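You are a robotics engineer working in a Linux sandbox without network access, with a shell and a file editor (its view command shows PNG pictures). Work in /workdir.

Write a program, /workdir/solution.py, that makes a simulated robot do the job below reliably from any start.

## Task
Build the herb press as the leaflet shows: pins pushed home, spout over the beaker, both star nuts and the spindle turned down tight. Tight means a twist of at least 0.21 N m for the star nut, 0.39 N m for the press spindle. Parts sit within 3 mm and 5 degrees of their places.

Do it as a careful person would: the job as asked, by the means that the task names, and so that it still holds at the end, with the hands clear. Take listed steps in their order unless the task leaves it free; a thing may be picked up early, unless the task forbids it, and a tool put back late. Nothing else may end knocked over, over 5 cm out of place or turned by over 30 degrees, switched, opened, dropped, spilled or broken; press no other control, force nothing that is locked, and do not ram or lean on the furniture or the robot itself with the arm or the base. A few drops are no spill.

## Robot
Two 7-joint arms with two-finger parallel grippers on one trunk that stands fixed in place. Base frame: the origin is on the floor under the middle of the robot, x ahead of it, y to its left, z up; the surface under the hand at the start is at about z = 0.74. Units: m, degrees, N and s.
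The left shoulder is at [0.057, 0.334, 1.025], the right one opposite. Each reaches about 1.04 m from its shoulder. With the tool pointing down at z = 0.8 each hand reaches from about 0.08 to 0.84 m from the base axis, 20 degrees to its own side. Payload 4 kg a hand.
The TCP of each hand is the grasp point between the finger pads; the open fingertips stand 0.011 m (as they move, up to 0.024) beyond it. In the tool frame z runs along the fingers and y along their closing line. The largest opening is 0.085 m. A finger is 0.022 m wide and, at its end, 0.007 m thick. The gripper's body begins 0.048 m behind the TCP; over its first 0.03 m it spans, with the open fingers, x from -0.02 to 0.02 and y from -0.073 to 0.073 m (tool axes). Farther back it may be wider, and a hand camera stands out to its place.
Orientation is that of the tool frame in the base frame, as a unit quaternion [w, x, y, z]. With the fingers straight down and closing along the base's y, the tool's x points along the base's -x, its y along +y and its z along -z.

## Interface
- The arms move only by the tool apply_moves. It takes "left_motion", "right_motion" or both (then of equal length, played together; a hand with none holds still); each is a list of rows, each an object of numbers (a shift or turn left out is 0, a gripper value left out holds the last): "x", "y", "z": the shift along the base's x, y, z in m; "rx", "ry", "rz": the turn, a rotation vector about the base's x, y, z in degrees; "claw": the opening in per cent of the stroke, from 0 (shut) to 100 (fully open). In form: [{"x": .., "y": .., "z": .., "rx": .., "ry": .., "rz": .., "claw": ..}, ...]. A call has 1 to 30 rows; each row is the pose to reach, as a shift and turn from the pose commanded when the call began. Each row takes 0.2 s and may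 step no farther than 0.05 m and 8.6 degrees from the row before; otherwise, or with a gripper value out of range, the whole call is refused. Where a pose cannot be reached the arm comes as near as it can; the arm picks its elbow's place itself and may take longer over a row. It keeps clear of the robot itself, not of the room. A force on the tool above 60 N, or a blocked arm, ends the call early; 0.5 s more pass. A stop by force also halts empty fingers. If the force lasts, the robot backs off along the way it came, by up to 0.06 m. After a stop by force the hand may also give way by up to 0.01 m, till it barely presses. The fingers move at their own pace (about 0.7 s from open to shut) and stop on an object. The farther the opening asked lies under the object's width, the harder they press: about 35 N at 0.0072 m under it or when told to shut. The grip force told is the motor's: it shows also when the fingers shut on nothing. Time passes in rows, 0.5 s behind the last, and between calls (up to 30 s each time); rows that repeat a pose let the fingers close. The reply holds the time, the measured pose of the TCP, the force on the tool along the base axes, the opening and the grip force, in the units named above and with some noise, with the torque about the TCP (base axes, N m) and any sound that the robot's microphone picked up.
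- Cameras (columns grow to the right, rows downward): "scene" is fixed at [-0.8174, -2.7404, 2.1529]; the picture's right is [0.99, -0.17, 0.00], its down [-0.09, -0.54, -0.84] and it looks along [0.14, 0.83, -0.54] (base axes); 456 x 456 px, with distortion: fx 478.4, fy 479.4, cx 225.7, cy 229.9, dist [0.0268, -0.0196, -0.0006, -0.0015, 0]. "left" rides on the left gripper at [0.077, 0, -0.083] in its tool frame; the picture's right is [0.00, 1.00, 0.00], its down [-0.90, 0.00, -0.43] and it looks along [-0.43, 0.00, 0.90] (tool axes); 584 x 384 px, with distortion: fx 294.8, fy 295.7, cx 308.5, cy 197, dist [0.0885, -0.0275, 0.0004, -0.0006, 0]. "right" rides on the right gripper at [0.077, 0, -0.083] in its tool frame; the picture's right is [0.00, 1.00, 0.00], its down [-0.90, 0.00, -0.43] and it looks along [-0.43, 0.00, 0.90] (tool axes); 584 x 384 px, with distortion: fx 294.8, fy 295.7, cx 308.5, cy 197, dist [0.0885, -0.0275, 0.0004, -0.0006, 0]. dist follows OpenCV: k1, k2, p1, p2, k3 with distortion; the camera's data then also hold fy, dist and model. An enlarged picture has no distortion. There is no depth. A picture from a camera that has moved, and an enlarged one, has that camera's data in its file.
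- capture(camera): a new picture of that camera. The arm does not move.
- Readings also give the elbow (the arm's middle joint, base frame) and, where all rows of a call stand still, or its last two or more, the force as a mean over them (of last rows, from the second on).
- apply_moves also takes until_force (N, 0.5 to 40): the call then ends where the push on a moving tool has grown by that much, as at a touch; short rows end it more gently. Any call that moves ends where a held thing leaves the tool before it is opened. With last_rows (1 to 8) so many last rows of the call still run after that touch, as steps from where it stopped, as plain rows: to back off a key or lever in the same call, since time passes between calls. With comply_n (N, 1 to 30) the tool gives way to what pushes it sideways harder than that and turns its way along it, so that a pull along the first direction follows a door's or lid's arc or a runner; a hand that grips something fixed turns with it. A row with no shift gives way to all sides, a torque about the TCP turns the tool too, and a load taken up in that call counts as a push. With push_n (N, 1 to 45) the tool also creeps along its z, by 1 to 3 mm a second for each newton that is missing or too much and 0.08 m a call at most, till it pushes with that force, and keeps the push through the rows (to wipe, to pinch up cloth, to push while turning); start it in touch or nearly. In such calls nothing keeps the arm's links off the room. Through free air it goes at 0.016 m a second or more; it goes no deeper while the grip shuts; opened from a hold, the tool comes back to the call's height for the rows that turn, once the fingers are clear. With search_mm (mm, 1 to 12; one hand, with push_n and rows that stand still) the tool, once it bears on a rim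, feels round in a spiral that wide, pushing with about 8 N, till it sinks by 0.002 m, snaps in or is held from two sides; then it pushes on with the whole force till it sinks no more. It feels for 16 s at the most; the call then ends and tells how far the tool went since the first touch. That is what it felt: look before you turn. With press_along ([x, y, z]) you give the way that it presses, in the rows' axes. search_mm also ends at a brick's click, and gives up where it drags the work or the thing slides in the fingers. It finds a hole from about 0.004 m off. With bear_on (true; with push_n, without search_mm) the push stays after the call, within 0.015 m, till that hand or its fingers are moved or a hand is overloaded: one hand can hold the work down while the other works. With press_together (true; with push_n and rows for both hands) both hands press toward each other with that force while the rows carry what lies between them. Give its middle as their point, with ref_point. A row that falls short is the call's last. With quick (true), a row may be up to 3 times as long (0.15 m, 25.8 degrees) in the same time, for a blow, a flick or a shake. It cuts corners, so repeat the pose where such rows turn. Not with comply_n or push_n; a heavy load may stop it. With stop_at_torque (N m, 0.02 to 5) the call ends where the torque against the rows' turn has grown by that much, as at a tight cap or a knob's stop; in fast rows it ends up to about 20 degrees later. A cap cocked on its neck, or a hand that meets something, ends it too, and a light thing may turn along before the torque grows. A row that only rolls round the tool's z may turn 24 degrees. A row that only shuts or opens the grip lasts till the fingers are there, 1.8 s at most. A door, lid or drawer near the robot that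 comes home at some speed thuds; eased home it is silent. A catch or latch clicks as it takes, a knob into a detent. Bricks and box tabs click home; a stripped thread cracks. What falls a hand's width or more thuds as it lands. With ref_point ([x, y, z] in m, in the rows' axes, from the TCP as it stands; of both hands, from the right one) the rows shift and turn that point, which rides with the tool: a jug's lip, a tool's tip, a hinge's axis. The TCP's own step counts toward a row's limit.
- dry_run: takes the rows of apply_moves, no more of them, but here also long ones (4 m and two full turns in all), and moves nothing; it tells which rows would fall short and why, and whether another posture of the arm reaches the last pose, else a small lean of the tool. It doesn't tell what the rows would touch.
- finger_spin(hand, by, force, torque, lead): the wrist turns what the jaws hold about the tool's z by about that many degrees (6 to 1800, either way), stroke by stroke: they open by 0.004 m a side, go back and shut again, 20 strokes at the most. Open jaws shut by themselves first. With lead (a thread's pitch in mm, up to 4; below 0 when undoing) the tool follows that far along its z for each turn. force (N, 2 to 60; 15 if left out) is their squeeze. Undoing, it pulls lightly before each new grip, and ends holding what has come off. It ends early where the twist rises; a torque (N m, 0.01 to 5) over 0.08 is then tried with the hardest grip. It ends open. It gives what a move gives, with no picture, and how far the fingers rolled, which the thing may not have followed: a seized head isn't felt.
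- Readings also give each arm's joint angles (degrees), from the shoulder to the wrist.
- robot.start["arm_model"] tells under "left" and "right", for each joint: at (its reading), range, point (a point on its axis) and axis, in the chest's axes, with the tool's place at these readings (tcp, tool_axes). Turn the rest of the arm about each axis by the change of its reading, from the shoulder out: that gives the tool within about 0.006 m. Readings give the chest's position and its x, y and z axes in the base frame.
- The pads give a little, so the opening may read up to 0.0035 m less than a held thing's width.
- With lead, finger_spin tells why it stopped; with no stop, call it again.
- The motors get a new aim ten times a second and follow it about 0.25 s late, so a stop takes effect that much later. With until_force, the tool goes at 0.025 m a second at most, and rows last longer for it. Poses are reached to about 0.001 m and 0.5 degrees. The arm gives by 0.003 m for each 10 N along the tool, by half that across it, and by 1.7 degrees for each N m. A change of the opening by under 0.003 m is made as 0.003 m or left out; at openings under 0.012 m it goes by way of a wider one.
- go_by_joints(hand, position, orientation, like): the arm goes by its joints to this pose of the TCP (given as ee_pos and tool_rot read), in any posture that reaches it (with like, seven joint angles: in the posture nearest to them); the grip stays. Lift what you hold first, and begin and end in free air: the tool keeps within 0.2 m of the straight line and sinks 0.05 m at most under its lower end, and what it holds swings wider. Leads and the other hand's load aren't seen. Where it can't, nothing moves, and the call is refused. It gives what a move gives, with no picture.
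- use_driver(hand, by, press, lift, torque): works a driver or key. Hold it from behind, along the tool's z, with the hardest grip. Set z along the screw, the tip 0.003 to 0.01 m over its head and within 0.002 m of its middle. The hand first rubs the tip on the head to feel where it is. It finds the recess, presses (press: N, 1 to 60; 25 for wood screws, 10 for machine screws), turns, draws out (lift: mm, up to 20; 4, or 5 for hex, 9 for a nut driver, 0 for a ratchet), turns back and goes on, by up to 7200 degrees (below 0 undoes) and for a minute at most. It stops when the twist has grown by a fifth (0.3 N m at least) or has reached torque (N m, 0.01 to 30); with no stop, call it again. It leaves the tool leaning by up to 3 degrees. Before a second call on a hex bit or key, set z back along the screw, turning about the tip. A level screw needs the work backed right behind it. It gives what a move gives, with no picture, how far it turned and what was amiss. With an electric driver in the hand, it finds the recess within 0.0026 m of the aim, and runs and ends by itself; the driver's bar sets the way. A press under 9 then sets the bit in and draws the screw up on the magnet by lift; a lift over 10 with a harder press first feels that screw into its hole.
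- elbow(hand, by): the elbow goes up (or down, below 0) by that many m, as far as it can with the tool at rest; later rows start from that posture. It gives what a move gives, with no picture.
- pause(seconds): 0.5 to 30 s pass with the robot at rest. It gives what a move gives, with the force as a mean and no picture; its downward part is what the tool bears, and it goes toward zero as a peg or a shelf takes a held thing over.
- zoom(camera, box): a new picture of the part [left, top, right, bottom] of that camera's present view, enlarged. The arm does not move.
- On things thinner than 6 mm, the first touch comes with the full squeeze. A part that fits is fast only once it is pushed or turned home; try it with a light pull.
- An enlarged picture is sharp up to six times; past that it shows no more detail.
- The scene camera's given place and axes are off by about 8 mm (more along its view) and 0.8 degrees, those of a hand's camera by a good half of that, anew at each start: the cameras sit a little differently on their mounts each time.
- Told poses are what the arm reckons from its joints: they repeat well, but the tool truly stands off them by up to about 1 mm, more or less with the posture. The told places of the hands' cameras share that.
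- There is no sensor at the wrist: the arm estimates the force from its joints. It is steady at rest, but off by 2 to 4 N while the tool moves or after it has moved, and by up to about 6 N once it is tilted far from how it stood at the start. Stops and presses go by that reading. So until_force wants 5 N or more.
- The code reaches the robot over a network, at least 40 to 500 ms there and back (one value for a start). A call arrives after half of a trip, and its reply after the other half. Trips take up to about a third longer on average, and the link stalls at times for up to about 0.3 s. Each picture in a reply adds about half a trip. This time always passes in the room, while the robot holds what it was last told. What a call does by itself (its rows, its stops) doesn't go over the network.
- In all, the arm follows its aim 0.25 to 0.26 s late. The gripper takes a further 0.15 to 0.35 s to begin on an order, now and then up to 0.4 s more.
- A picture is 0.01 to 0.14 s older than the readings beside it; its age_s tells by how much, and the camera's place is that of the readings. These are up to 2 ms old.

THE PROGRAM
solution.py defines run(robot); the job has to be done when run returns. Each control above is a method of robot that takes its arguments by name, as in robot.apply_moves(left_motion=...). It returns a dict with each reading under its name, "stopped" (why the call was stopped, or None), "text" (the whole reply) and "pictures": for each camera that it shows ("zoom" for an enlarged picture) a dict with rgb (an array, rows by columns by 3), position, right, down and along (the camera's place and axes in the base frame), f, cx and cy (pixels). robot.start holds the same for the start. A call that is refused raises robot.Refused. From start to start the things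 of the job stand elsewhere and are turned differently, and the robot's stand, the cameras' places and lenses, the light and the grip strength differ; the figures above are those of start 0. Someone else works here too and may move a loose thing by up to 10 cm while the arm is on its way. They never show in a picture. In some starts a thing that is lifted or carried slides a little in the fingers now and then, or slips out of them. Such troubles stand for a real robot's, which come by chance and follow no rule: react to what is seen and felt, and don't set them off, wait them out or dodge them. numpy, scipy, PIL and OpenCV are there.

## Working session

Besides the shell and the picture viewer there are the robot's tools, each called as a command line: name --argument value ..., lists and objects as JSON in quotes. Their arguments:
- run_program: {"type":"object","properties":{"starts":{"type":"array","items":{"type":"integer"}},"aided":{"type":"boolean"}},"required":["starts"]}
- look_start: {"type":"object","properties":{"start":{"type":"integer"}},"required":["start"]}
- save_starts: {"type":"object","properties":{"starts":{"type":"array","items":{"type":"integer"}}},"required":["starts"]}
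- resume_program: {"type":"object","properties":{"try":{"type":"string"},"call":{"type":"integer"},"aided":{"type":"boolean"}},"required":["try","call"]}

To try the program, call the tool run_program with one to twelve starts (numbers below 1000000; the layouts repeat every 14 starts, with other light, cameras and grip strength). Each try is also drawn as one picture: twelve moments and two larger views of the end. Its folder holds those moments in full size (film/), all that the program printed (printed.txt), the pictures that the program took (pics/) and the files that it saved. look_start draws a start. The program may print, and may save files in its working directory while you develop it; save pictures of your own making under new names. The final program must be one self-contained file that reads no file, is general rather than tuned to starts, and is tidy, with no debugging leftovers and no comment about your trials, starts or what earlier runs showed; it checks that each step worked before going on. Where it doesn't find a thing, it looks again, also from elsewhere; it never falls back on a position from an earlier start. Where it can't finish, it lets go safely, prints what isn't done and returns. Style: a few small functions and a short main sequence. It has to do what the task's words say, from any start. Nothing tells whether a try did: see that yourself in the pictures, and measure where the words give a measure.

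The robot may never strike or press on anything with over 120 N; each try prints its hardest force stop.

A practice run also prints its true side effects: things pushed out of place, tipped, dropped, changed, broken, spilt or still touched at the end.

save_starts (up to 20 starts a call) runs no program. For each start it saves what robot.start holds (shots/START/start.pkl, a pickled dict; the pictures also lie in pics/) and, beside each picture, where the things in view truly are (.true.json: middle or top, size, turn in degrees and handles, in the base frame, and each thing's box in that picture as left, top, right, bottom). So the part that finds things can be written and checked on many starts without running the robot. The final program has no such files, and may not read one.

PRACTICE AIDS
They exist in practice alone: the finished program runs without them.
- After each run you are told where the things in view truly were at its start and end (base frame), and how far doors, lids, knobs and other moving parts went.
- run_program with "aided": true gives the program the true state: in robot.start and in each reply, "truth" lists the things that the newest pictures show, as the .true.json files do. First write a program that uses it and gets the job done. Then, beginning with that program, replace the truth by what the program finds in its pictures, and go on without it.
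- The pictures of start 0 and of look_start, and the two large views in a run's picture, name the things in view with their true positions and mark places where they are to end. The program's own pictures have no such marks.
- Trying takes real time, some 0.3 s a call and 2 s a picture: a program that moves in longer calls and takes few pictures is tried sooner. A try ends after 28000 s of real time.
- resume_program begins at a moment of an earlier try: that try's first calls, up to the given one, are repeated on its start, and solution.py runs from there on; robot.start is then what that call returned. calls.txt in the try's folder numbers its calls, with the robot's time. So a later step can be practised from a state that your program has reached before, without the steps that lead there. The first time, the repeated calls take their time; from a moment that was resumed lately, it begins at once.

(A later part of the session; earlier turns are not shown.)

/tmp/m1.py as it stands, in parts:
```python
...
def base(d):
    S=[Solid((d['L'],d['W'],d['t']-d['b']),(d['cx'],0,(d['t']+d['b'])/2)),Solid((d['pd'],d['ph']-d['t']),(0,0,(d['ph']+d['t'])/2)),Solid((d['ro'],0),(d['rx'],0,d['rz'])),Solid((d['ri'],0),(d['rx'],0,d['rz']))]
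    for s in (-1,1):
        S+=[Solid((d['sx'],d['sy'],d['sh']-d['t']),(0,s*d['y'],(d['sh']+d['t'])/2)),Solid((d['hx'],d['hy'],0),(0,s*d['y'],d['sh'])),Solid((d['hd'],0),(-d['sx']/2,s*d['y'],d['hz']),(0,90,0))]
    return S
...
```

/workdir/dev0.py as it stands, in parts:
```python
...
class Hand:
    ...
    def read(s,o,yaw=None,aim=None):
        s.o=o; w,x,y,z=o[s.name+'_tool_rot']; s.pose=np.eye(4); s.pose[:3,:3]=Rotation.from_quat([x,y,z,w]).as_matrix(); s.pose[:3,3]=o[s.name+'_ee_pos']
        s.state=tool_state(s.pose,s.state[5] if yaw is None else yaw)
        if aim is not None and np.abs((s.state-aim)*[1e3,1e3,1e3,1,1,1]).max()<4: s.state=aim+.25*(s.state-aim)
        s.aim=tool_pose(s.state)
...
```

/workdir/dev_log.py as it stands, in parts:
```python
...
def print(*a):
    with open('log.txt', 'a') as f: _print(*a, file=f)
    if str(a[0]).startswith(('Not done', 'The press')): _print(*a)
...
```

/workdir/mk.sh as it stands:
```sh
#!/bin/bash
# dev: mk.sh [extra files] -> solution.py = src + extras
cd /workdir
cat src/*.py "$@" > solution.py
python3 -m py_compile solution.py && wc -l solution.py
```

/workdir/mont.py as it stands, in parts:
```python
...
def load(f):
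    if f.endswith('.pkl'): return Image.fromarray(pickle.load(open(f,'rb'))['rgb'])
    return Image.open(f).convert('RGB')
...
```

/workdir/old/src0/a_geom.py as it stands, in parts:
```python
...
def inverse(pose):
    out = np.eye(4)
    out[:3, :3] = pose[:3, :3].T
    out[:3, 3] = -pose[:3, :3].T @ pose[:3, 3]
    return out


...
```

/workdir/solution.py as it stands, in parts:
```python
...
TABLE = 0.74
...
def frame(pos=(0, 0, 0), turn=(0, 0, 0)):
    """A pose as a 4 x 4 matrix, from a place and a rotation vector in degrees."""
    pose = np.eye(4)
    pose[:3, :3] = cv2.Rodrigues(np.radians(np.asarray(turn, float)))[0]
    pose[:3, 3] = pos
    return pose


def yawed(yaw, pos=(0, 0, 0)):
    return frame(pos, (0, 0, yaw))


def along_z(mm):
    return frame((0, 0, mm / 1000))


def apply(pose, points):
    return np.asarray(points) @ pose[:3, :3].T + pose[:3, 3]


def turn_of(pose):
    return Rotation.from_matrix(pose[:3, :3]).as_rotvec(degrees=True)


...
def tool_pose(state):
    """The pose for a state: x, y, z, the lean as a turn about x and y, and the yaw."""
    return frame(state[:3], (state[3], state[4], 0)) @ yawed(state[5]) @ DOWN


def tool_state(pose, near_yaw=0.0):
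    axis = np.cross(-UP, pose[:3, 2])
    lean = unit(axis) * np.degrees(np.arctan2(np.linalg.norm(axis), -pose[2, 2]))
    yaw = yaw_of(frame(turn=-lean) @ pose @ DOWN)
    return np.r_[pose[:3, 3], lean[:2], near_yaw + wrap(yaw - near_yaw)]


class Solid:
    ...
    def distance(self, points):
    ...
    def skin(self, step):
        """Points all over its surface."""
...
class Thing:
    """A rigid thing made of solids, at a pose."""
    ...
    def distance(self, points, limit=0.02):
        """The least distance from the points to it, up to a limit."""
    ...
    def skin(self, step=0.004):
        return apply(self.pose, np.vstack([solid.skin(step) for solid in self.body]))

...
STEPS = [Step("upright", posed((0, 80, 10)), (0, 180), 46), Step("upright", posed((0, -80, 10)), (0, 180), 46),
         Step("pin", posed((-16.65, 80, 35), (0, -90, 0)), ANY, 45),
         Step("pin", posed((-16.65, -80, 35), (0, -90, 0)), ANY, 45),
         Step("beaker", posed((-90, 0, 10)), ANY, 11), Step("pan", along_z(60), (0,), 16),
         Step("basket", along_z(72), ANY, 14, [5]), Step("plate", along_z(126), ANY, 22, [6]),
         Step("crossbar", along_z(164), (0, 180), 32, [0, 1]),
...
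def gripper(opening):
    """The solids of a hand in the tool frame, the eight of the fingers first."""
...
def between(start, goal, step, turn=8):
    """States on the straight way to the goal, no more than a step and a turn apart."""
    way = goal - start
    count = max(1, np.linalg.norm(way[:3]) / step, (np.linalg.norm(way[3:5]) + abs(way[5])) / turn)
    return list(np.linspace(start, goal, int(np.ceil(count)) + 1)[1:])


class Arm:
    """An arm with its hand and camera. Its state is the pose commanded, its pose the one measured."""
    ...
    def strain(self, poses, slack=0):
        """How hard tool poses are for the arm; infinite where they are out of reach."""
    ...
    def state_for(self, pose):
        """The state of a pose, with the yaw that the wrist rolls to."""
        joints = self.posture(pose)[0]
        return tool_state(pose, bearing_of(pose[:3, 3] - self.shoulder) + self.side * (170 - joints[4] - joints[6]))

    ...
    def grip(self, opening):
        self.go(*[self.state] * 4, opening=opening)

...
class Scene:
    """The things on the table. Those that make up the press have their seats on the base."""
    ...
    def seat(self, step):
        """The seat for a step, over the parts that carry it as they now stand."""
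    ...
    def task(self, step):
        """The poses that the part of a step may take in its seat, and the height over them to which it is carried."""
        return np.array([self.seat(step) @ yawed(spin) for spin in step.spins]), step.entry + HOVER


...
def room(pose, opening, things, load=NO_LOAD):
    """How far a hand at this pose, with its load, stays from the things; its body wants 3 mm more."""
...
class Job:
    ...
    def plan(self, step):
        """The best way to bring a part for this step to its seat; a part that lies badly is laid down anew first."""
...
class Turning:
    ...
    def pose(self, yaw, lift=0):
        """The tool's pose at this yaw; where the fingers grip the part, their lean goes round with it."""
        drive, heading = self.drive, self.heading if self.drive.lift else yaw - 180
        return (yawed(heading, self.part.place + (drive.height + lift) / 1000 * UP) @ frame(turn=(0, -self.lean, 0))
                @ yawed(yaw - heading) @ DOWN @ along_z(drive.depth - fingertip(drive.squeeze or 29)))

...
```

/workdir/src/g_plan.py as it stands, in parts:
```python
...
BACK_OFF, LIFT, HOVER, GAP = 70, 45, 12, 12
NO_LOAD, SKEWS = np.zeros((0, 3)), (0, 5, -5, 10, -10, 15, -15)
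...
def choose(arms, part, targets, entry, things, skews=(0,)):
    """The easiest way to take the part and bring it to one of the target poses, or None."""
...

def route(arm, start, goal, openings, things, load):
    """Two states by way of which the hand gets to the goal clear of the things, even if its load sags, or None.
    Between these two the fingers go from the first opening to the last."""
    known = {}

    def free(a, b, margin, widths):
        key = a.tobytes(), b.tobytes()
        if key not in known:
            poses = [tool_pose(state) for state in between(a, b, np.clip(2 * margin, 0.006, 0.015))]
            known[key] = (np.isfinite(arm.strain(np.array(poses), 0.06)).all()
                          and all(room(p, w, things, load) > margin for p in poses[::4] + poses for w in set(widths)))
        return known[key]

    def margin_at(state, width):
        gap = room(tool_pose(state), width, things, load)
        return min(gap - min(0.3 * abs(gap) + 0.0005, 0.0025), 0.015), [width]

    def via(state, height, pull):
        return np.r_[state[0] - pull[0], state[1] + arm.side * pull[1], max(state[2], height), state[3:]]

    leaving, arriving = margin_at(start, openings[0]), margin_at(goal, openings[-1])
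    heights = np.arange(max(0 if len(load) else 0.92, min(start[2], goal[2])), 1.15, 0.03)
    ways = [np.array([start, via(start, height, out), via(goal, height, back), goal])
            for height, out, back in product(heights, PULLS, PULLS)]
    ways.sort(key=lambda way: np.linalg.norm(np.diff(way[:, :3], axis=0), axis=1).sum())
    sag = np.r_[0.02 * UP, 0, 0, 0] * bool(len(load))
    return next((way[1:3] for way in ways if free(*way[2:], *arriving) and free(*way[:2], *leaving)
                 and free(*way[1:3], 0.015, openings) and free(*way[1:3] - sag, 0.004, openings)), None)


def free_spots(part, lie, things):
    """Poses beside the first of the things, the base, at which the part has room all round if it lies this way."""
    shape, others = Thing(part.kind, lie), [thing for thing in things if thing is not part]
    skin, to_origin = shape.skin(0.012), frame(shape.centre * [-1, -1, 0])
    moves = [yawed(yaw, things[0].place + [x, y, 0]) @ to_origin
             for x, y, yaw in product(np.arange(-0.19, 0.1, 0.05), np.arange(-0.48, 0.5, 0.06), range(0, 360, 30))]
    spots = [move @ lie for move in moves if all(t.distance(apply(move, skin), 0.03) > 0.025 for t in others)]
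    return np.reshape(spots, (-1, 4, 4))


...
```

```bash
cd /workdir && cat > leg170.py <<'E'
exec(open('/workdir/c154.py').read().split("def data")[0])
def cam(f):
    j=json.load(open(f)); return frame(j['position'],turn_of(np.c_[j['right'],j['down'],j['along']]))
q=[-0.254, 0.967, 0.009, -0.021]; E=frame([0.6961, -0.0172, 0.9139],Rotation.from_quat(q[1:]+q[:1]).as_rotvec(degrees=True))
M=inverse(E)@cam('runs/065_start170/pics/388_right.json')
S=Scene(); S.base.pose=frame((.6485,.1,TABLE)); T=[Thing(s.kind,S.seat(s)) for s in STEPS[:4]]; S.things+=T
a=tool_state(cam('runs/063_start170/pics/381_zoom.json')@inverse(M),-180); print(a)
b=a.copy(); b[0]+=.08; b[2]=.92
if __name__=='__main__':
  for s in [a]+between(a,b,.006):
    P=tool_pose(s); d=[T[1].distance(apply(P,x.skin(.001)))*1000 for x in gripper(30)[:14]]
    print(s[:3],round(float(1000*room(P,30,S.things)),1),'exact',round(min(d),1),'solid',np.argmin(d))
E
python3 leg170.py; grep -n '"upright"\|"pin"' solution.py | head -20
```

```text
[   0.623    -0.0178    0.8403   29.9609    1.3205 -179.5686]
[ 0.623  -0.0178  0.8403] -3.6 exact -0.8 solid 9
[ 0.6272 -0.0178  0.8445] -3.1 exact -2.4 solid 9
[ 0.6314 -0.0178  0.8487] -3.1 exact -3.1 solid 7
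[ 0.6356 -0.0178  0.8529] -3.7 exact -3.7 solid 3
[ 0.6398 -0.0178  0.8571] -4.1 exact -5.2 solid 3
[ 0.644  -0.0178  0.8613] -4.3 exact -5.1 solid 3
[ 0.6482 -0.0178  0.8655] -4.5 exact -5.1 solid 3
[ 0.6524 -0.0178  0.8696] -4.7 exact -5.0 solid 3
[ 0.6567 -0.0178  0.8738] -4.9 exact -5.0 solid 3
[ 0.6609 -0.0178  0.878 ] -4.9 exact -4.9 solid 3
[ 0.6651 -0.0178  0.8822] -1.0 exact -1.0 solid 1
[ 0.6693 -0.0178  0.8864] 3.2 exact 3.2 solid 1
[ 0.6735 -0.0178  0.8906] 7.5 exact 7.5 solid 1
[ 0.6777 -0.0178  0.8948] 11.7 exact 11.7 solid 1
[ 0.6819 -0.0178  0.899 ] 15.9 exact 15.9 solid 1
[ 0.6861 -0.0178  0.9032] 17.0 exact 20.0 solid 0
[ 0.6903 -0.0178  0.9074] 17.0 exact 20.0 solid 0
[ 0.6946 -0.0178  0.9116] 17.0 exact 20.0 solid 0
[ 0.6988 -0.0178  0.9158] 17.0 exact 20.0 solid 0
[ 0.703  -0.0178  0.92  ] 17.0 exact 20.0 solid 0
242:    "upright": [Solid((12, 20, 154), (0, 0, 77)), Solid((8, 26), (0, 0, 167))]
248:    "pin": [Solid((17.9, 27), (0, 0, 13.7)), Solid((7.7, 39), (0, 0, -19.5))],
268:        "upright": [lying(90, 6, ALONG_X), yawed(90) @ lying(90, 10, ALONG_Y), STANDING],
270:        "pin": [lying(0, 9, (0, 86, 0))],
274:SLOTS = {"upright": ("rest", [posed((0, y, 8)) for y in (30, 85, -30, -85)]),
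275:         "pin": ("cradle", [posed((-2, 28 * s, 17.3), (0, -90, 0)) for s in SIDES])}
278:TURNED = ("beaker", "basket", "plate", "pin")
280:SYMMETRY = {"pan": 360, "upright": 180, "crossbar": 180, "spindle": 180}
293:    "upright": [Grip((0, 0, 130), 12, 16, [90]), Grip((0, 0, 130), 20, 16, [0]),
297:    "pin": [Grip((0, 0, 19), 18, 4, ROUND, (90, 80, 75, 70, 65)), Grip((0, 0, -6), 66, 3, ANY, [0], 0, 8, 90)],
315:STEPS = [Step("upright", posed((0, 80, 10)), (0, 180), 46), Step("upright", posed((0, -80, 10)), (0, 180), 46),
316:         Step("pin", posed((-16.65, 80, 35), (0, -90, 0)), ANY, 45),
317:         Step("pin", posed((-16.65, -80, 35), (0, -90, 0)), ANY, 45),
1272:        if height() > (35 if step.kind == "pin" else doubt):
1275:        while step.kind == "pin" and height() < before - 1:
```

```bash
cd /workdir && python3 - <<'E'
p='src/g_plan.py'; s=open(p).read()
a='''    def free(a, b, margin, widths):
'''
b='''    def needed(pose, margin):
        """The room wanted at a pose: a seeming overlap with a thing is let pass only straight over an end of the way."""
        aside = min(np.hypot(*(pose[:2, 3] - end[:2])) for end in (start, goal))
        return margin if aside < 0.01 else max(margin, 0.001)

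    def free(a, b, margin, widths):
'''
assert s.count(a)==1; s=s.replace(a,b)
a='''            known[key] = (np.isfinite(arm.strain(np.array(poses), 0.06)).all()
                          and all(room(p, w, things, load) > margin for p in poses[::4] + poses for w in set(widths)))
'''
b='''            clear = (room(p, w, things, load) > needed(p, margin) for p in poses[::4] + poses for w in set(widths))
            known[key] = np.isfinite(arm.strain(np.array(poses), 0.06)).all() and all(clear)
'''
assert s.count(a)==1; s=s.replace(a,b); open(p,'w').write(s)
E
./mk.sh; diff solution.py old/solution_final3.py
cat > leg170b.py <<'E'
__name__='x'
exec(open('/workdir/leg170.py').read())
src=open('old/solution_final3.py').read(); i=src.index('def route('); j=src.index('def free_spots'); new=route; exec(src[i:j]); old=route
arm=Arm.__new__(Arm); arm.side=-1; arm.name='right'; arm.shoulder=np.array([.06,-.33,1.025]); arm.middle=.1; arm.tried=[]
bk=Thing('beaker',frame((.768,-.01,TABLE))); S.things+=[bk,Thing('pan',yawed(84,(.582,-.113,TABLE))@frame((.0165,0,0))),Thing('basket',frame((.752,-.2,TABLE)))]
route=new; plan=choose([arm],bk,*S.task(STEPS[4]),S.things); goal=arm.state_for(bk.pose@plan.grasp@along_z(-BACK_OFF)); print('goal',goal)
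for dx in (-.006,-.004,-.002,0,.001,.002,.004):
    s=a.copy(); s[0]+=dx
    for n,r in (('old',old),('new',new)):
        w=r(arm,s,goal,[30,plan.grip.width+GAP],S.things,NO_LOAD)
        g=[1000*room(tool_pose(x),30,S.things) for x in [s]+between(s,w[0],.004)] if w is not None else [0]
        print(dx,n,None if w is None else (w[0][:3]-s[:3]).round(3),'start %.1f least on leg %.1f'%(g[0],min(g)))
E
python3 leg170b.py; cat dry.py | head -40; cat par.sh; nproc; for r in 062_start161 063_start168; do ls -l --time-style=full-iso runs/$r/solution.py runs/$r/film.png runs/$r/pics/000_left.png; done
```

```text
1484 solution.py
1015,1019d1014
<     def needed(pose, margin):
<         """The room wanted at a pose: a seeming overlap with a thing is let pass only straight over an end of the way."""
<         aside = min(np.hypot(*(pose[:2, 3] - end[:2])) for end in (start, goal))
<         return margin if aside < 0.01 else max(margin, 0.001)
< 
1024,1025c1019,1020
<             clear = (room(p, w, things, load) > needed(p, margin) for p in poses[::4] + poses for w in set(widths))
<             known[key] = np.isfinite(arm.strain(np.array(poses), 0.06)).all() and all(clear)
---
>             known[key] = (np.isfinite(arm.strain(np.array(poses), 0.06)).all()
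>                           and all(room(p, w, things, load) > margin for p in poses[::4] + poses for w in set(widths)))
[   0.623    -0.0178    0.8403   29.9609    1.3205 -179.5686]
goal [   0.7392   -0.0267    0.8444   12.5     -21.6506 -150.    ]
-0.006 old [ 0.   -0.08  0.08] start 2.4 least on leg 2.4
-0.006 new [ 0.   -0.08  0.08] start 2.4 least on leg 2.4
-0.004 old [ 0.   -0.08  0.08] start 0.4 least on leg 0.4
-0.004 new [ 0.   -0.08  0.08] start 0.4 least on leg 0.4
-0.002 old [ 0.   -0.08  0.08] start -1.6 least on leg -1.6
-0.002 new [ 0.   -0.08  0.08] start -1.6 least on leg -1.6
0 old [0.08 0.   0.08] start -3.6 least on leg -5.2
0 new [ 0.   -0.08  0.08] start -3.6 least on leg -3.6
0.001 old [0.08 0.   0.08] start -4.6 least on leg -5.2
0.001 new [ 0.   -0.08  0.08] start -4.6 least on leg -4.6
0.002 old [0.08 0.   0.08] start -5.6 least on leg -5.6
0.002 new [ 0.   -0.08  0.08] start -5.6 least on leg -5.6
0.004 old [0.08 0.   0.08] start -7.3 least on leg -7.3
0.004 new [ 0.   -0.08  0.08] start -7.3 least on leg -7.3
"""dev: kinematic dry run of the whole job on saved scenes; checks reach, winding and collisions of every state"""
exec(open('/workdir/devlib.py').read())
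import os
np.set_printoptions(precision=2)
V=int(os.environ.get('V',0))
class FR:
    Refused=KeyError
    def __init__(s,st): s.start=st
def make(layout,things=None):
    job=Job(FR(ld(f'/workdir/shots/{layout}/start.pkl'))); L=things or ld(f'/workdir/scenes/{layout}.pkl')
    job.scene.base.pose=L[0][1]; job.scene.things+=[Thing(k,p) for k,p in L[1:]]
    for a in job.arms:
        a.middle=L[0][1][1,3]; a.job=job; a.state=np.array([.47,.4*a.side,1.1,0,-25,180*a.side]); a.opening=85; put(a,a.state)
    job.bad=set(); job.tight={}; job.what=''; return job
def put(a,s):
    a.state=np.array(s); a.pose=tool_pose(s); a.hand=Thing('hand',a.pose,gripper(round(a.opening))); a.joints=a.posture(a.pose)[0]
    if a.load: a.load.pose=a.pose@inverse(a.grasp)
def go(a,*goals,step=.04,turn=8,opening=None,**o):
    job=a.job
    if opening is not None:
        a.opening=min(opening,85)
        if opening<a.__dict__.get('width',0): a.opening=a.width
    for s in [s for p,q in zip((a.state,*goals),goals) for s in between(p,q,max(step,.01),8)]:
        old=a.joints; put(a,s); q=a.joints
        if np.abs(q-old).max()>45: job.bad.add(job.what+' JUMP')
        if not np.isfinite(a.strain(a.pose,.07)): job.bad.add(job.what+' STRAIN')
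        if room(a.pose,round(a.opening),[job.other(a).hand])<.01: job.bad.add(job.what+' HANDS')
        r=room(a.pose,round(a.opening),[t for t in job.scene.things if t is not a.load and t is not a.__dict__.get('aim')])
        if r<.003 and 'turn' not in job.what: job.tight[job.what]=min(job.tight.get(job.what,9),round(float(r)*1000,1))
        if r<0: job.bad.add(job.what+' HIT')
    if 'stop_at_torque' in o:
        a.n=a.__dict__.get('n',0)+1
        if a.n%5==0: return 'torque'
Arm.go=go; Arm.settle_elbow=lambda a,most=0:None; Arm.press=lambda *a,**k:None
Job.confirm=Job.follow=lambda *a:None; Job.observe=lambda *a,**k:None
_take=Job.take
def take(job,plan,*a):
    plan.arm.width=plan.grip.width; plan.arm.aim=plan.part; arm=plan.arm
    q=[arm.state_for(p@plan.grasp) for p in (plan.part.pose,plan.target)]; tilt=max(np.hypot(*s[3:5]) for s in q)
    if V or plan.cost>12 or job.what.startswith('prep') or plan.target[2,3]<.75 and plan.part.kind!='upright': print('   %-14s %-8s %-5s w%d cost %.1f'%(job.what,plan.part.kind,arm.name,plan.grip.width,plan.cost),(plan.part.place[:2]*1000).round(),q[0][3:].round(),arm.posture(tool_pose(q[0]))[0][3:].round(),'->',(plan.target[:2,3]*1000).round(),q[1][3:].round(),arm.posture(tool_pose(q[1]))[0][3:].round(),flush=True)
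#!/bin/bash
# dev: par.sh script args... : runs the args split over two processes
s=$1; shift; a=(); b=(); i=0; for x in "$@"; do if ((i%2)); then b+=($x); else a+=($x); fi; i=$((i+1)); done
export OMP_NUM_THREADS=1 OPENBLAS_NUM_THREADS=1
python3 $s "${a[@]}" > /tmp/o1.txt 2>&1 & python3 $s "${b[@]}" > /tmp/o2.txt 2>&1; wait; cat /tmp/o1.txt /tmp/o2.txt
2
-rw-r--r-- 1 agent agent 1139238 1970-01-01 00:00:00.000000000 +0000 runs/062_start161/film.png
-rw-r--r-- 1 agent agent  277914 1970-01-01 00:00:00.000000000 +0000 runs/062_start161/pics/000_left.png
-rw-r--r-- 1 agent agent   79739 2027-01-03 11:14:11.165097881 +0000 runs/062_start161/solution.py
-rw-r--r-- 1 agent agent 1081258 1970-01-01 00:00:00.000000000 +0000 runs/063_start168/film.png
-rw-r--r-- 1 agent agent  308114 1970-01-01 00:00:00.000000000 +0000 runs/063_start168/pics/000_left.png
-rw-r--r-- 1 agent agent   79739 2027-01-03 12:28:19.828317660 +0000 runs/063_start168/solution.py
```

```bash
cd /workdir && time timeout 540 ./par.sh dry.py 0 1 2 3 4 5 6 7 8 9 10 11 12 13 | cut -c1-220; awk 'length>124' solution.py | wc -l; python3 -m pyflakes solution.py 2>&1 | head
```

```text
layout 0
   11spindle      spindle  left  w16 cost 2.4 [545. 409.] [  2.  -1. 161.] [105.  48.  45. -13.] -> [485. 302.] [ 0. -0. 60.] [107.  46.  44.  80.]
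   11spindle      spindle  left  w16 cost 12.2 [485. 302.] [-26.  15. 240.] [ 85.   3.  62. -51.] -> [597. 100.] [-55.  -0.  90.] [ 84. -37.  58. 110.]
   ok 56+42s [] {}
layout 2
   11spindle      spindle  left  w16 cost 2.7 [734. 337.] [-1. -4. 72.] [60. 28. 59. 91.] -> [507. 444.] [ 0.  5. 90.] [99. 36. 50. 68.]
   11spindle      spindle  left  w16 cost 12.3 [507. 444.] [30. -0. 90.] [105.  68.  66.  24.] -> [647. 100.] [-53. -14. 105.] [ 89. -43.  44. 106.]
   ok 44+37s [] {}
layout 4
   11spindle      spindle  right w16 cost 12.3 [302.   2.] [ 11.  28. -22.] [ 95.   0.  53. 123.] -> [547.  50.] [  53.   14. -255.] [ 77. -36.  61. -73.]
   ok 16+21s [] {}
layout 6
   11spindle      spindle  left  w16 cost 12.7 [423. 320.] [ 22.  20. 137.] [89. 37. 75. -3.] -> [647. -50.] [-54. -10. 100.] [ 81. -43.  39.  98.]
   ok 13+19s [] {}
layout 8
   11spindle      spindle  left  w16 cost 3.6 [678. 116.] [ -0. -15. 175.] [ 68.  42.  47. -41.] -> [479. 228.] [-13.   7.  60.] [106.  25.  40.  87.]
   11spindle      spindle  left  w16 cost 12.3 [479. 228.] [ 26. -15.  60.] [112.  72.  68.  18.] -> [597. -50.] [-55.  -0.  90.] [ 82. -41.  47. 103.]
   ok 39+33s [] {}
layout 10
   5pan           pan      right w4 cost 4.3 [ 787. -192.] [ -0.  -0. -87.] [43. 26. 73. 71.] -> [ 508. -165.] [   0.    0. -180.] [ 95.  35.  48. -55.]
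   11spindle      spindle  left  w16 cost 10.0 [839. 349.] [ -2. -15. 262.] [ 34.  25.  61. -85.] -> [486. 518.] [ -5.   9. 119.] [89. 27. 57. 59.]
   11spindle      spindle  left  w16 cost 12.2 [486. 518.] [ 26.  15. 120.] [90. 53. 71. 24.] -> [698.  -0.] [-53. -14. 105.] [ 76. -40.  41.  95.]
   ok 96+65s [] {'11spindle': 2.3}
layout 12
   11spindle      spindle  left  w16 cost 13.3 [782. 273.] [  5. -30.   1.] [ 90.  83.  32. 104.] -> [597.  49.] [-55.  -5.  95.] [ 90. -42.  48. 108.]
   ok 16+21s [] {}
layout 1
   11spindle      spindle  left  w16 cost 12.4 [495. 516.] [ 17.  25. 146.] [69. 42. 83. 17.] -> [598. 100.] [-55.  -0.  90.] [ 84. -37.  58. 110.]
   ok 14+19s [] {}
layout 3
   prep           spindle  right w16 cost 6.7 [759.  11.] [  18.  -17. -186.] [ 42.  18.  47. -33.] -> [ 508. -395.] [ 15.  15. -91.] [85. 13. 62. 87.]
   5pan           pan      right w4 cost 3.3 [ 752. -261.] [   0.    0. -260.] [  59.   28.   65. -101.] -> [ 700. -304.] [   0.    0. -210.] [ 67.  29.  61. -46.]
   8crossbar      crossbar right w34 cost 12.2 [495. 121.] [  11.   -5. -116.] [88. 35. 37. -6.] -> [698. -51.] [ 12.  -0. -90.] [39. 13. 82. 66.]
   11spindle      spindle  right w16 cost 12.2 [ 508. -395.] [-30.   0. -90.] [102.  64.  67.  23.] -> [698. -51.] [  53.  -14. -105.] [ 77. -40.  45.  98.]
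   ok 95+42s [] {}
layout 5
   ok 14+19s [] {}
layout 7
   11spindle      spindle  left  w16 cost 14.1 [759. 462.] [-27. -14. 113.] [44. -6. 65. 97.] -> [647.  50.] [-55.  -5. 275.] [ 78. -38.  53. -76.]
   ok 13+18s [] {}
layout 9
   11spindle      spindle  left  w16 cost 12.8 [449. 348.] [ -3.  30. 181.] [ 73.  20.  81. -14.] -> [548.  -0.] [-54.   9.  80.] [ 84. -37.  57. 110.]
   ok 18+24s [] {}
layout 11
   2pin           pin      right w18 cost 14.6 [ 421. -394.] [  -0.  -10. -182.] [135.  85.  43. -74.] -> [581.  29.] [  15.  -10. -181.] [ 90.  35.  32. -60.]
   11spindle      spindle  left  w16 cost 13.3 [833. 271.] [  1. -30. 175.] [ 79.  68.  28. -53.] -> [598. -51.] [-55.  -5. 275.] [ 87. -44.  40. -77.]
   ok 15+20s [] {}
layout 13
   8crossbar      crossbar left  w34 cost 24.5 [830. 308.] [ -0. -10. 268.] [ 28.  27.  70. -96.] -> [507. 110.] [ 0. 10. 90.] [84. 24. 58. 47.]
   11spindle      spindle  left  w16 cost 16.2 [501. 471.] [  6.  30. 179.] [55. 31. 93. -5.] -> [697.  50.] [-54. -10. 100.] [ 71. -37.  52.  98.]
   ok 22+22s [] {'8crossbar': 2.2}
0
python3.13: No module named pyflakes
real	8m39.556s
user	14m19.428s
sys	0m10.047s
```

```bash
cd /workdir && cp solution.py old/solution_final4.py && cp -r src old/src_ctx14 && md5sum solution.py
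```

```text
b26d29f066a1310e1cddd2a8480532a0  solution.py
```

run_program --starts '[175,176,177,178,179,180,181,182,183,184]'

```text
start 175: the program ran to its end; ended at 2415 s after 1372 calls; force stops 0; side effects: none; picture: runs/066_start175/film.png
truly, at the start (base frame, m): steel upright middle [0.714, 0.38, 0.838], turned -89.0 degrees; locking pin middle [0.627, -0.336, 0.757], turned -87.0 degrees; steel upright middle [0.715, 0.325, 0.838], turned -89.0 degrees; locking pin middle [0.63, -0.392, 0.757], turned -87.0 degrees; small beaker middle [0.436, -0.136, 0.765], turned -2.0 degrees; juice pan middle [0.692, -0.203, 0.756], turned 175.0 degrees; perforated basket middle [0.54, -0.182, 0.775], turned 96.0 degrees; pressure plate middle [0.415, -0.003, 0.756], turned -136.0 degrees; press crossbar middle [0.461, 0.193, 0.748], turned -75.0 degrees; star nut middle [0.582, 0.221, 0.75], turned -149.0 degrees; star nut middle [0.579, 0.364, 0.75], turned -21.0 degrees; press spindle middle [0.736, 0.501, 0.751], turned -156.0 degrees; pin cradle middle [0.623, -0.366, 0.749], turned -86.0 degrees; herb press base middle [0.616, 0.05, 0.774], turned -90.0 degrees; drilled rest middle [0.715, 0.295, 0.76], turned -89.0 degrees
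truly, at the end (base frame, m): steel upright middle [0.648, -0.03, 0.841], turned -93.0 degrees; locking pin middle [0.637, 0.13, 0.774], turned -92.0 degrees; steel upright middle [0.648, 0.13, 0.841], turned -92.0 degrees; locking pin middle [0.637, -0.03, 0.774], turned -91.0 degrees; small beaker middle [0.559, 0.05, 0.776], turned -15.0 degrees; juice pan middle [0.632, 0.051, 0.816], turned -90.0 degrees; perforated basket middle [0.648, 0.05, 0.846], turned 141.0 degrees; pressure plate middle [0.648, 0.05, 0.882], turned -121.0 degrees; press crossbar middle [0.649, 0.05, 0.912], turned 90.0 degrees; star nut middle [0.648, 0.13, 0.93], turned 140.0 degrees; star nut middle [0.648, -0.03, 0.93], turned 7.0 degrees; press spindle middle [0.649, 0.05, 0.943], turned 0.0 degrees; drilled rest middle [0.715, 0.295, 0.76], turned -89.0 degrees; pin cradle middle [0.624, -0.364, 0.749], turned -86.0 degrees; herb press base middle [0.616, 0.05, 0.774], turned -90.0 degrees
Trouble: the basket is not where it was.
The press is built; the nuts and the spindle are tight.

start 176: the program ran to its end; ended at 2265 s after 1282 calls; force stops 0; side effects: none; picture: runs/066_start176/film.png
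truly, at the start (base frame, m): steel upright middle [0.605, 0.352, 0.838], turned -93.0 degrees; locking pin middle [0.435, -0.349, 0.757], turned -94.0 degrees; steel upright middle [0.601, 0.297, 0.838], turned -93.0 degrees; locking pin middle [0.432, -0.405, 0.757], turned -94.0 degrees; small beaker middle [0.481, -0.521, 0.765], turned -26.0 degrees; juice pan middle [0.593, -0.355, 0.756], turned 90.0 degrees; perforated basket middle [0.631, -0.558, 0.775], turned 65.0 degrees; pressure plate middle [0.434, -0.239, 0.756], turned -148.0 degrees; press crossbar middle [0.4, 0.29, 0.748], turned -112.0 degrees; star nut middle [0.404, 0.145, 0.75], turned -102.0 degrees; star nut middle [0.419, -0.005, 0.75], turned -16.0 degrees; press spindle middle [0.723, 0.112, 0.751], turned 84.0 degrees; pin cradle middle [0.428, -0.378, 0.749], turned -93.0 degrees; drilled rest middle [0.6, 0.267, 0.76], turned -93.0 degrees; herb press base middle [0.566, -0.05, 0.774], turned -90.0 degrees
truly, at the end (base frame, m): steel upright middle [0.598, -0.13, 0.841], turned -92.0 degrees; locking pin middle [0.587, 0.031, 0.774], turned -91.0 degrees; steel upright middle [0.598, 0.03, 0.841], turned -92.0 degrees; locking pin middle [0.587, -0.129, 0.774], turned -91.0 degrees; small beaker middle [0.508, -0.05, 0.776], turned -61.0 degrees; juice pan middle [0.582, -0.05, 0.816], turned -90.0 degrees; perforated basket middle [0.598, -0.05, 0.846], turned -164.0 degrees; pressure plate middle [0.599, -0.05, 0.882], turned 141.0 degrees; press crossbar middle [0.598, -0.049, 0.912], turned -90.0 degrees; star nut middle [0.598, -0.13, 0.93], turned -12.0 degrees; star nut middle [0.598, 0.03, 0.93], turned 68.0 degrees; press spindle middle [0.598, -0.049, 0.943],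 turned 1.0 degrees; pin cradle middle [0.428, -0.378, 0.749], turned -93.0 degrees; drilled rest middle [0.599, 0.267, 0.76], turned -93.0 degrees; herb press base middle [0.566, -0.05, 0.774], turned -90.0 degrees
The press is built; the nuts and the spindle are tight.

start 177: the program ran to its end; ended at 2642 s after 1386 calls; force stops 0; side effects: none; picture: runs/066_start177/film.png
truly, at the start (base frame, m): steel upright middle [0.606, 0.373, 0.838], turned -91.0 degrees; locking pin middle [0.4, -0.248, 0.757], turned -98.0 degrees; steel upright middle [0.605, 0.318, 0.838], turned -91.0 degrees; locking pin middle [0.393, -0.303, 0.757], turned -98.0 degrees; small beaker middle [0.67, -0.093, 0.765], turned -114.0 degrees; juice pan middle [0.619, -0.244, 0.756], turned -86.0 degrees; perforated basket middle [0.51, -0.463, 0.775], turned -171.0 degrees; pressure plate middle [0.36, -0.109, 0.756], turned 126.0 degrees; press crossbar middle [0.342, 0.171, 0.748], turned 80.0 degrees; star nut middle [0.419, 0.237, 0.75], turned -127.0 degrees; star nut middle [0.36, 0.037, 0.75], turned -175.0 degrees; press spindle middle [0.494, 0.355, 0.751], turned 91.0 degrees; pin cradle middle [0.391, -0.276, 0.749], turned -97.0 degrees; herb press base middle [0.516, 0.0, 0.774], turned -90.0 degrees; drilled rest middle [0.605, 0.288, 0.76], turned -91.0 degrees
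truly, at the end (base frame, m): steel upright middle [0.548, -0.08, 0.841], turned -93.0 degrees; steel upright middle [0.548, 0.08, 0.841], turned 88.0 degrees; locking pin middle [0.537, -0.08, 0.774], turned -91.0 degrees; small beaker middle [0.459, 0.001, 0.776], turned -172.0 degrees; juice pan middle [0.532, 0.001, 0.816], turned -90.0 degrees; perforated basket middle [0.548, 0.001, 0.846], turned 111.0 degrees; pressure plate middle [0.548, 0.002, 0.882], turned 111.0 degrees; press crossbar middle [0.549, 0.001, 0.912], turned 90.0 degrees; star nut middle [0.548, -0.08, 0.93], turned -72.0 degrees; star nut middle [0.548, 0.08, 0.93], turned -151.0 degrees; press spindle middle [0.549, 0.001, 0.943], turned -15.0 degrees; pin cradle middle [0.391, -0.276, 0.749], turned -97.0 degrees; drilled rest middle [0.605, 0.288, 0.76], turned -91.0 degrees; herb press base middle [0.516, 0.0, 0.774], turned -90.0 degrees
Trouble: the basket is not where it was.
The press is built; the nuts and the spindle are tight.

start 178: the program ran to its end; ended at 2745 s after 1393 calls; force stops 0; side effects: none; picture: runs/066_start178/film.png
truly, at the start (base frame, m): steel upright middle [0.755, 0.394, 0.838], turned -99.0 degrees; locking pin middle [0.53, -0.342, 0.757], turned -65.0 degrees; steel upright middle [0.746, 0.34, 0.838], turned -99.0 degrees; locking pin middle [0.554, -0.392, 0.757], turned -65.0 degrees; small beaker middle [0.646, -0.311, 0.765], turned 28.0 degrees; juice pan middle [0.804, -0.191, 0.756], turned 93.0 degrees; perforated basket middle [0.664, -0.408, 0.775], turned 25.0 degrees; pressure plate middle [0.639, -0.2, 0.756], turned -47.0 degrees; press crossbar middle [0.512, 0.032, 0.748], turned 100.0 degrees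; star nut middle [0.501, 0.25, 0.75], turned 59.0 degrees; star nut middle [0.561, 0.186, 0.75], turned 149.0 degrees; press spindle middle [0.846, 0.393, 0.751], turned 174.0 degrees; pin cradle middle [0.537, -0.37, 0.749], turned -64.0 degrees; herb press base middle [0.666, 0.0, 0.774], turned -90.0 degrees
truly, at the end (base frame, m): steel upright middle [0.698, -0.08, 0.841], turned -93.0 degrees; locking pin middle [0.687, -0.08, 0.774], turned -91.0 degrees; steel upright middle [0.698, 0.08, 0.841], turned -92.0 degrees; small beaker middle [0.609, 0.0, 0.776], turned 115.0 degrees; juice pan middle [0.682, 0.0, 0.816], turned -90.0 degrees; perforated basket middle [0.699, 0.001, 0.846], turned 36.0 degrees; pressure plate middle [0.699, 0.002, 0.882], turned -98.0 degrees; press crossbar middle [0.698, 0.0, 0.912], turned -90.0 degrees; star nut middle [0.698, -0.08, 0.93], turned 122.0 degrees; star nut middle [0.698, 0.08, 0.93], turned 90.0 degrees; press spindle middle [0.698, 0.0, 0.943], turned 15.0 degrees; pin cradle middle [0.537, -0.369, 0.749], turned -64.0 degrees; drilled rest middle [0.742, 0.31, 0.76], turned -99.0 degrees; herb press base middle [0.666, 0.0, 0.774], turned -90.0 degrees
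The press is built; the nuts and the spindle are tight.

start 179: the program ran to its end; ended at 2092 s after 1235 calls; force stops 0; side effects: none; picture: runs/066_start179/film.png
truly, at the start (base frame, m): steel upright middle [0.617, 0.291, 0.838], turned -90.0 degrees; locking pin middle [0.427, -0.394, 0.757], turned -92.0 degrees; steel upright middle [0.617, 0.236, 0.838], turned -90.0 degrees; locking pin middle [0.426, -0.45, 0.757], turned -92.0 degrees; small beaker middle [0.433, -0.278, 0.765], turned -145.0 degrees; juice pan middle [0.597, -0.256, 0.756], turned -80.0 degrees; perforated basket middle [0.594, -0.511, 0.775], turned 95.0 degrees; pressure plate middle [0.767, -0.346, 0.756], turned 17.0 degrees; press crossbar middle [0.477, 0.291, 0.748], turned 61.0 degrees; star nut middle [0.502, 0.158, 0.75], turned 3.0 degrees; star nut middle [0.4, -0.008, 0.75], turned 44.0 degrees; press spindle middle [0.788, 0.274, 0.751], turned -93.0 degrees; pin cradle middle [0.421, -0.422, 0.749], turned -92.0 degrees; herb press base middle [0.566, -0.05, 0.774], turned -90.0 degrees; drilled rest middle [0.618, 0.206, 0.76], turned -90.0 degrees
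truly, at the end (base frame, m): steel upright middle [0.598, 0.03, 0.841], turned 88.0 degrees; steel upright middle [0.598, -0.13, 0.841], turned -92.0 degrees; locking pin middle [0.586, -0.129, 0.774], turned -91.0 degrees; small beaker middle [0.509, -0.05, 0.776], turned -145.0 degrees; juice pan middle [0.582, -0.049, 0.816], turned -90.0 degrees; perforated basket middle [0.598, -0.049, 0.846], turned 76.0 degrees; pressure plate middle [0.599, -0.05, 0.882], turned -4.0 degrees; press crossbar middle [0.599, -0.049, 0.912], turned 90.0 degrees; star nut middle [0.598, -0.13, 0.93], turned 55.0 degrees; star nut middle [0.598, 0.03, 0.93], turned 123.0 degrees; press spindle middle [0.599, -0.049, 0.943], turned 16.0 degrees; drilled rest middle [0.618, 0.206, 0.76], turned -90.0 degrees; pin cradle middle [0.421, -0.422, 0.749], turned -92.0 degrees; herb press base middle [0.566, -0.05, 0.774], turned -90.0 degrees
The press is built; the nuts and the spindle are tight.

start 180: the program ran to its end; ended at 2105 s after 1240 calls; force stops 0; side effects: none; picture: runs/066_start180/film.png
truly, at the start (base frame, m): steel upright middle [0.629, 0.462, 0.838], turned -96.0 degrees; locking pin middle [0.475, -0.203, 0.757], turned -110.0 degrees; steel upright middle [0.623, 0.407, 0.838], turned -96.0 degrees; locking pin middle [0.456, -0.256, 0.757], turned -110.0 degrees; small beaker middle [0.423, -0.395, 0.765], turned 105.0 degrees; juice pan middle [0.708, -0.194, 0.756], turned -170.0 degrees; perforated basket middle [0.515, -0.473, 0.775], turned 14.0 degrees; pressure plate middle [0.573, -0.28, 0.756], turned -94.0 degrees; press crossbar middle [0.475, 0.307, 0.748], turned 86.0 degrees; star nut middle [0.702, -0.015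, 0.75], turned 152.0 degrees; star nut middle [0.736, 0.47, 0.75], turned -171.0 degrees; press spindle middle [0.738, 0.269, 0.751], turned -87.0 degrees; herb press base middle [0.565, 0.05, 0.774], turned -90.0 degrees; pin cradle middle [0.46, -0.229, 0.749], turned -110.0 degrees; drilled rest middle [0.62, 0.377, 0.76], turned -96.0 degrees; leaflet middle [0.898, 0.08, 0.873], turned -90.0 degrees
truly, at the end (base frame, m): steel upright middle [0.598, -0.03, 0.841], turned -92.0 degrees; locking pin middle [0.587, 0.13, 0.774], turned -91.0 degrees; steel upright middle [0.599, 0.13, 0.841], turned 88.0 degrees; locking pin middle [0.587, -0.03, 0.774], turned -91.0 degrees; small beaker middle [0.509, 0.05, 0.776], turned -134.0 degrees; juice pan middle [0.582, 0.05, 0.816], turned -90.0 degrees; perforated basket middle [0.599, 0.051, 0.846], turned 130.0 degrees; pressure plate middle [0.599, 0.052, 0.882], turned -159.0 degrees; press crossbar middle [0.599, 0.051, 0.912], turned 90.0 degrees; star nut middle [0.598, -0.03, 0.93], turned 69.0 degrees; star nut middle [0.599, 0.13, 0.93], turned -174.0 degrees; press spindle middle [0.599, 0.051, 0.943], turned 17.0 degrees; pin cradle middle [0.46, -0.227, 0.749], turned -109.0 degrees; drilled rest middle [0.62, 0.377, 0.76], turned -96.0 degrees; herb press base middle [0.566, 0.05, 0.774], turned -90.0 degrees
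The press is built; the nuts and the spindle are tight.

start 181: the program ran to its end; ended at 2567 s after 1449 calls; force stops 0; side effects: none; picture: runs/066_start181/film.png
truly, at the start (base frame, m): steel upright middle [0.738, 0.415, 0.838], turned -90.0 degrees; locking pin middle [0.572, -0.27, 0.757], turned -88.0 degrees; steel upright middle [0.738, 0.36, 0.838], turned -90.0 degrees; locking pin middle [0.575, -0.326, 0.757], turned -88.0 degrees; small beaker middle [0.483, -0.287, 0.765], turned 28.0 degrees; juice pan middle [0.71, -0.202, 0.756], turned -153.0 degrees; perforated basket middle [0.72, -0.361, 0.775], turned 69.0 degrees; pressure plate middle [0.483, 0.02, 0.756], turned 138.0 degrees; press crossbar middle [0.829, 0.307, 0.748], turned -92.0 degrees; star nut middle [0.472, 0.296, 0.75], turned -59.0 degrees; star nut middle [0.629, 0.349, 0.75], turned -123.0 degrees; press spindle middle [0.546, 0.466, 0.751], turned 88.0 degrees; pin cradle middle [0.568, -0.299, 0.749], turned -87.0 degrees; drilled rest middle [0.738, 0.33, 0.76], turned -90.0 degrees; herb press base middle [0.665, 0.05, 0.774], turned -90.0 degrees
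truly, at the end (base frame, m): steel upright middle [0.698, -0.03, 0.841], turned -92.0 degrees; locking pin middle [0.687, 0.131, 0.774], turned -91.0 degrees; steel upright middle [0.698, 0.13, 0.841], turned -92.0 degrees; locking pin middle [0.686, -0.029, 0.774], turned -91.0 degrees; small beaker middle [0.608, 0.051, 0.776], turned -70.0 degrees; juice pan middle [0.681, 0.051, 0.816], turned -90.0 degrees; perforated basket middle [0.699, 0.051, 0.846], turned 121.0 degrees; pressure plate middle [0.699, 0.05, 0.882], turned -127.0 degrees; press crossbar middle [0.698, 0.051, 0.912], turned -90.0 degrees; star nut middle [0.698, 0.13, 0.93], turned 22.0 degrees; star nut middle [0.698, -0.03, 0.93], turned -106.0 degrees; press spindle middle [0.698, 0.051, 0.943], turned 0.0 degrees; pin cradle middle [0.567, -0.296, 0.749], turned -85.0 degrees; drilled rest middle [0.738, 0.33, 0.76], turned -90.0 degrees; herb press base middle [0.666, 0.05, 0.774], turned -90.0 degrees
Trouble: the beaker is not where it was.
The press is built; the nuts and the spindle are tight.

start 182: the program ran to its end; ended at 2198 s after 1282 calls; force stops 0; side effects: none; picture: runs/066_start182/film.png
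truly, at the start (base frame, m): steel upright middle [0.653, 0.509, 0.838], turned -81.0 degrees; locking pin middle [0.478, -0.28, 0.757], turned -109.0 degrees; steel upright middle [0.662, 0.455, 0.838], turned -81.0 degrees; locking pin middle [0.46, -0.333, 0.757], turned -109.0 degrees; small beaker middle [0.415, -0.012, 0.765], turned 7.0 degrees; juice pan middle [0.591, -0.12, 0.756], turned -95.0 degrees; perforated basket middle [0.611, -0.25, 0.775], turned 106.0 degrees; pressure plate middle [0.438, -0.144, 0.756], turned -110.0 degrees; press crossbar middle [0.374, 0.134, 0.748], turned -102.0 degrees; star nut middle [0.599, 0.266, 0.75], turned -150.0 degrees; star nut middle [0.773, 0.265, 0.75], turned 130.0 degrees; press spindle middle [0.502, 0.419, 0.751], turned -108.0 degrees; pin cradle middle [0.464, -0.305, 0.749], turned -109.0 degrees; herb press base middle [0.565, 0.1, 0.774], turned -90.0 degrees; drilled rest middle [0.666, 0.425, 0.76], turned -81.0 degrees; leaflet middle [0.85, 0.012, 0.873], turned -86.0 degrees
truly, at the end (base frame, m): steel upright middle [0.598, 0.02, 0.841], turned -91.0 degrees; locking pin middle [0.587, 0.181, 0.774], turned -91.0 degrees; steel upright middle [0.598, 0.18, 0.841], turned 88.0 degrees; locking pin middle [0.586, 0.02, 0.774], turned -90.0 degrees; small beaker middle [0.508, 0.1, 0.776], turned -126.0 degrees; juice pan middle [0.581, 0.1, 0.816], turned -91.0 degrees; perforated basket middle [0.598, 0.1, 0.846], turned -153.0 degrees; pressure plate middle [0.599, 0.101, 0.882], turned 135.0 degrees; press crossbar middle [0.599, 0.1, 0.912], turned -90.0 degrees; star nut middle [0.598, 0.18, 0.93], turned 88.0 degrees; star nut middle [0.598, 0.02, 0.93], turned 73.0 degrees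; press spindle middle [0.599, 0.1, 0.943], turned 5.0 degrees; pin cradle middle [0.464, -0.305, 0.749], turned -109.0 degrees; drilled rest middle [0.666, 0.425, 0.76], turned -81.0 degrees; herb press base middle [0.566, 0.1, 0.774], turned -90.0 degrees
The press is built; the nuts and the spindle are tight.

start 183: the program ran to its end; ended at 2058 s after 1211 calls; force stops 0; side effects: none; picture: runs/066_start183/film.png
truly, at the start (base frame, m): steel upright middle [0.688, 0.497, 0.838], turned -85.0 degrees; locking pin middle [0.42, -0.259, 0.757], turned -83.0 degrees; steel upright middle [0.693, 0.443, 0.838], turned -85.0 degrees; locking pin middle [0.427, -0.315, 0.757], turned -83.0 degrees; small beaker middle [0.43, -0.119, 0.765], turned 168.0 degrees; juice pan middle [0.617, -0.112, 0.756], turned 180.0 degrees; perforated basket middle [0.754, -0.27, 0.775], turned -20.0 degrees; pressure plate middle [0.63, -0.339, 0.756], turned -98.0 degrees; press crossbar middle [0.405, 0.361, 0.748], turned -89.0 degrees; star nut middle [0.63, 0.253, 0.75], turned -46.0 degrees; star nut middle [0.416, 0.147, 0.75], turned 163.0 degrees; press spindle middle [0.533, 0.49, 0.751], turned 56.0 degrees; herb press base middle [0.566, 0.1, 0.774], turned -90.0 degrees; pin cradle middle [0.418, -0.289, 0.749], turned -83.0 degrees; drilled rest middle [0.696, 0.413, 0.76], turned -85.0 degrees
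truly, at the end (base frame, m): steel upright middle [0.598, 0.02, 0.841], turned -93.0 degrees; locking pin middle [0.587, 0.02, 0.774], turned -91.0 degrees; steel upright middle [0.598, 0.18, 0.841], turned -92.0 degrees; locking pin middle [0.587, 0.18, 0.774], turned -91.0 degrees; small beaker middle [0.509, 0.1, 0.776], turned 169.0 degrees; juice pan middle [0.582, 0.1, 0.816], turned -90.0 degrees; perforated basket middle [0.599, 0.101, 0.846], turned 17.0 degrees; pressure plate middle [0.599, 0.102, 0.882], turned -138.0 degrees; press crossbar middle [0.599, 0.099, 0.912], turned -90.0 degrees; star nut middle [0.598, 0.02, 0.93], turned -48.0 degrees; star nut middle [0.598, 0.18, 0.93], turned 158.0 degrees; press spindle middle [0.599, 0.099, 0.943], turned 3.0 degrees; pin cradle middle [0.418, -0.288, 0.749], turned -83.0 degrees; drilled rest middle [0.696, 0.413, 0.76], turned -85.0 degrees; herb press base middle [0.566, 0.1, 0.774], turned -90.0 degrees
The press is built; the nuts and the spindle are tight.

start 184: the program ran to its end; ended at 2531 s after 1366 calls; force stops 0; side effects: none; picture: runs/066_start184/film.png
truly, at the start (base frame, m): steel upright middle [0.638, 0.492, 0.838], turned -94.0 degrees; locking pin middle [0.561, -0.283, 0.757], turned -56.0 degrees; steel upright middle [0.635, 0.437, 0.838], turned -94.0 degrees; locking pin middle [0.592, -0.329, 0.757], turned -56.0 degrees; small beaker middle [0.768, -0.009, 0.765], turned -125.0 degrees; juice pan middle [0.582, -0.113, 0.756], turned -6.0 degrees; perforated basket middle [0.752, -0.199, 0.775], turned 81.0 degrees; pressure plate middle [0.461, 0.138, 0.756], turned -156.0 degrees; press crossbar middle [0.489, 0.246, 0.748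], turned 177.0 degrees; star nut middle [0.425, 0.317, 0.75], turned 38.0 degrees; star nut middle [0.535, 0.366, 0.75], turned 25.0 degrees; press spindle middle [0.721, 0.296, 0.751], turned -19.0 degrees; drilled rest middle [0.633, 0.407, 0.76], turned -94.0 degrees; herb press base middle [0.615, 0.1, 0.774], turned -90.0 degrees; pin cradle middle [0.573, -0.31, 0.749], turned -56.0 degrees
truly, at the end (base frame, m): steel upright middle [0.648, 0.02, 0.841], turned -92.0 degrees; locking pin middle [0.636, 0.02, 0.774], turned -91.0 degrees; steel upright middle [0.648, 0.181, 0.841], turned -91.0 degrees; locking pin middle [0.637, 0.181, 0.774], turned -91.0 degrees; small beaker middle [0.558, 0.1, 0.776], turned -154.0 degrees; juice pan middle [0.632, 0.101, 0.816], turned -90.0 degrees; perforated basket middle [0.649, 0.101, 0.846], turned 121.0 degrees; pressure plate middle [0.65, 0.1, 0.882], turned -96.0 degrees; press crossbar middle [0.648, 0.101, 0.912], turned 90.0 degrees; star nut middle [0.648, 0.02, 0.93], turned 126.0 degrees; star nut middle [0.648, 0.181, 0.93], turned -22.0 degrees; press spindle middle [0.648, 0.101, 0.943], turned 32.0 degrees; drilled rest middle [0.633, 0.407, 0.76], turned -94.0 degrees; pin cradle middle [0.573, -0.309, 0.749], turned -56.0 degrees; herb press base middle [0.615, 0.1, 0.774], turned -90.0 degrees
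Trouble: the plate is not where it was.
The press is built; the nuts and the spindle are tight.
```

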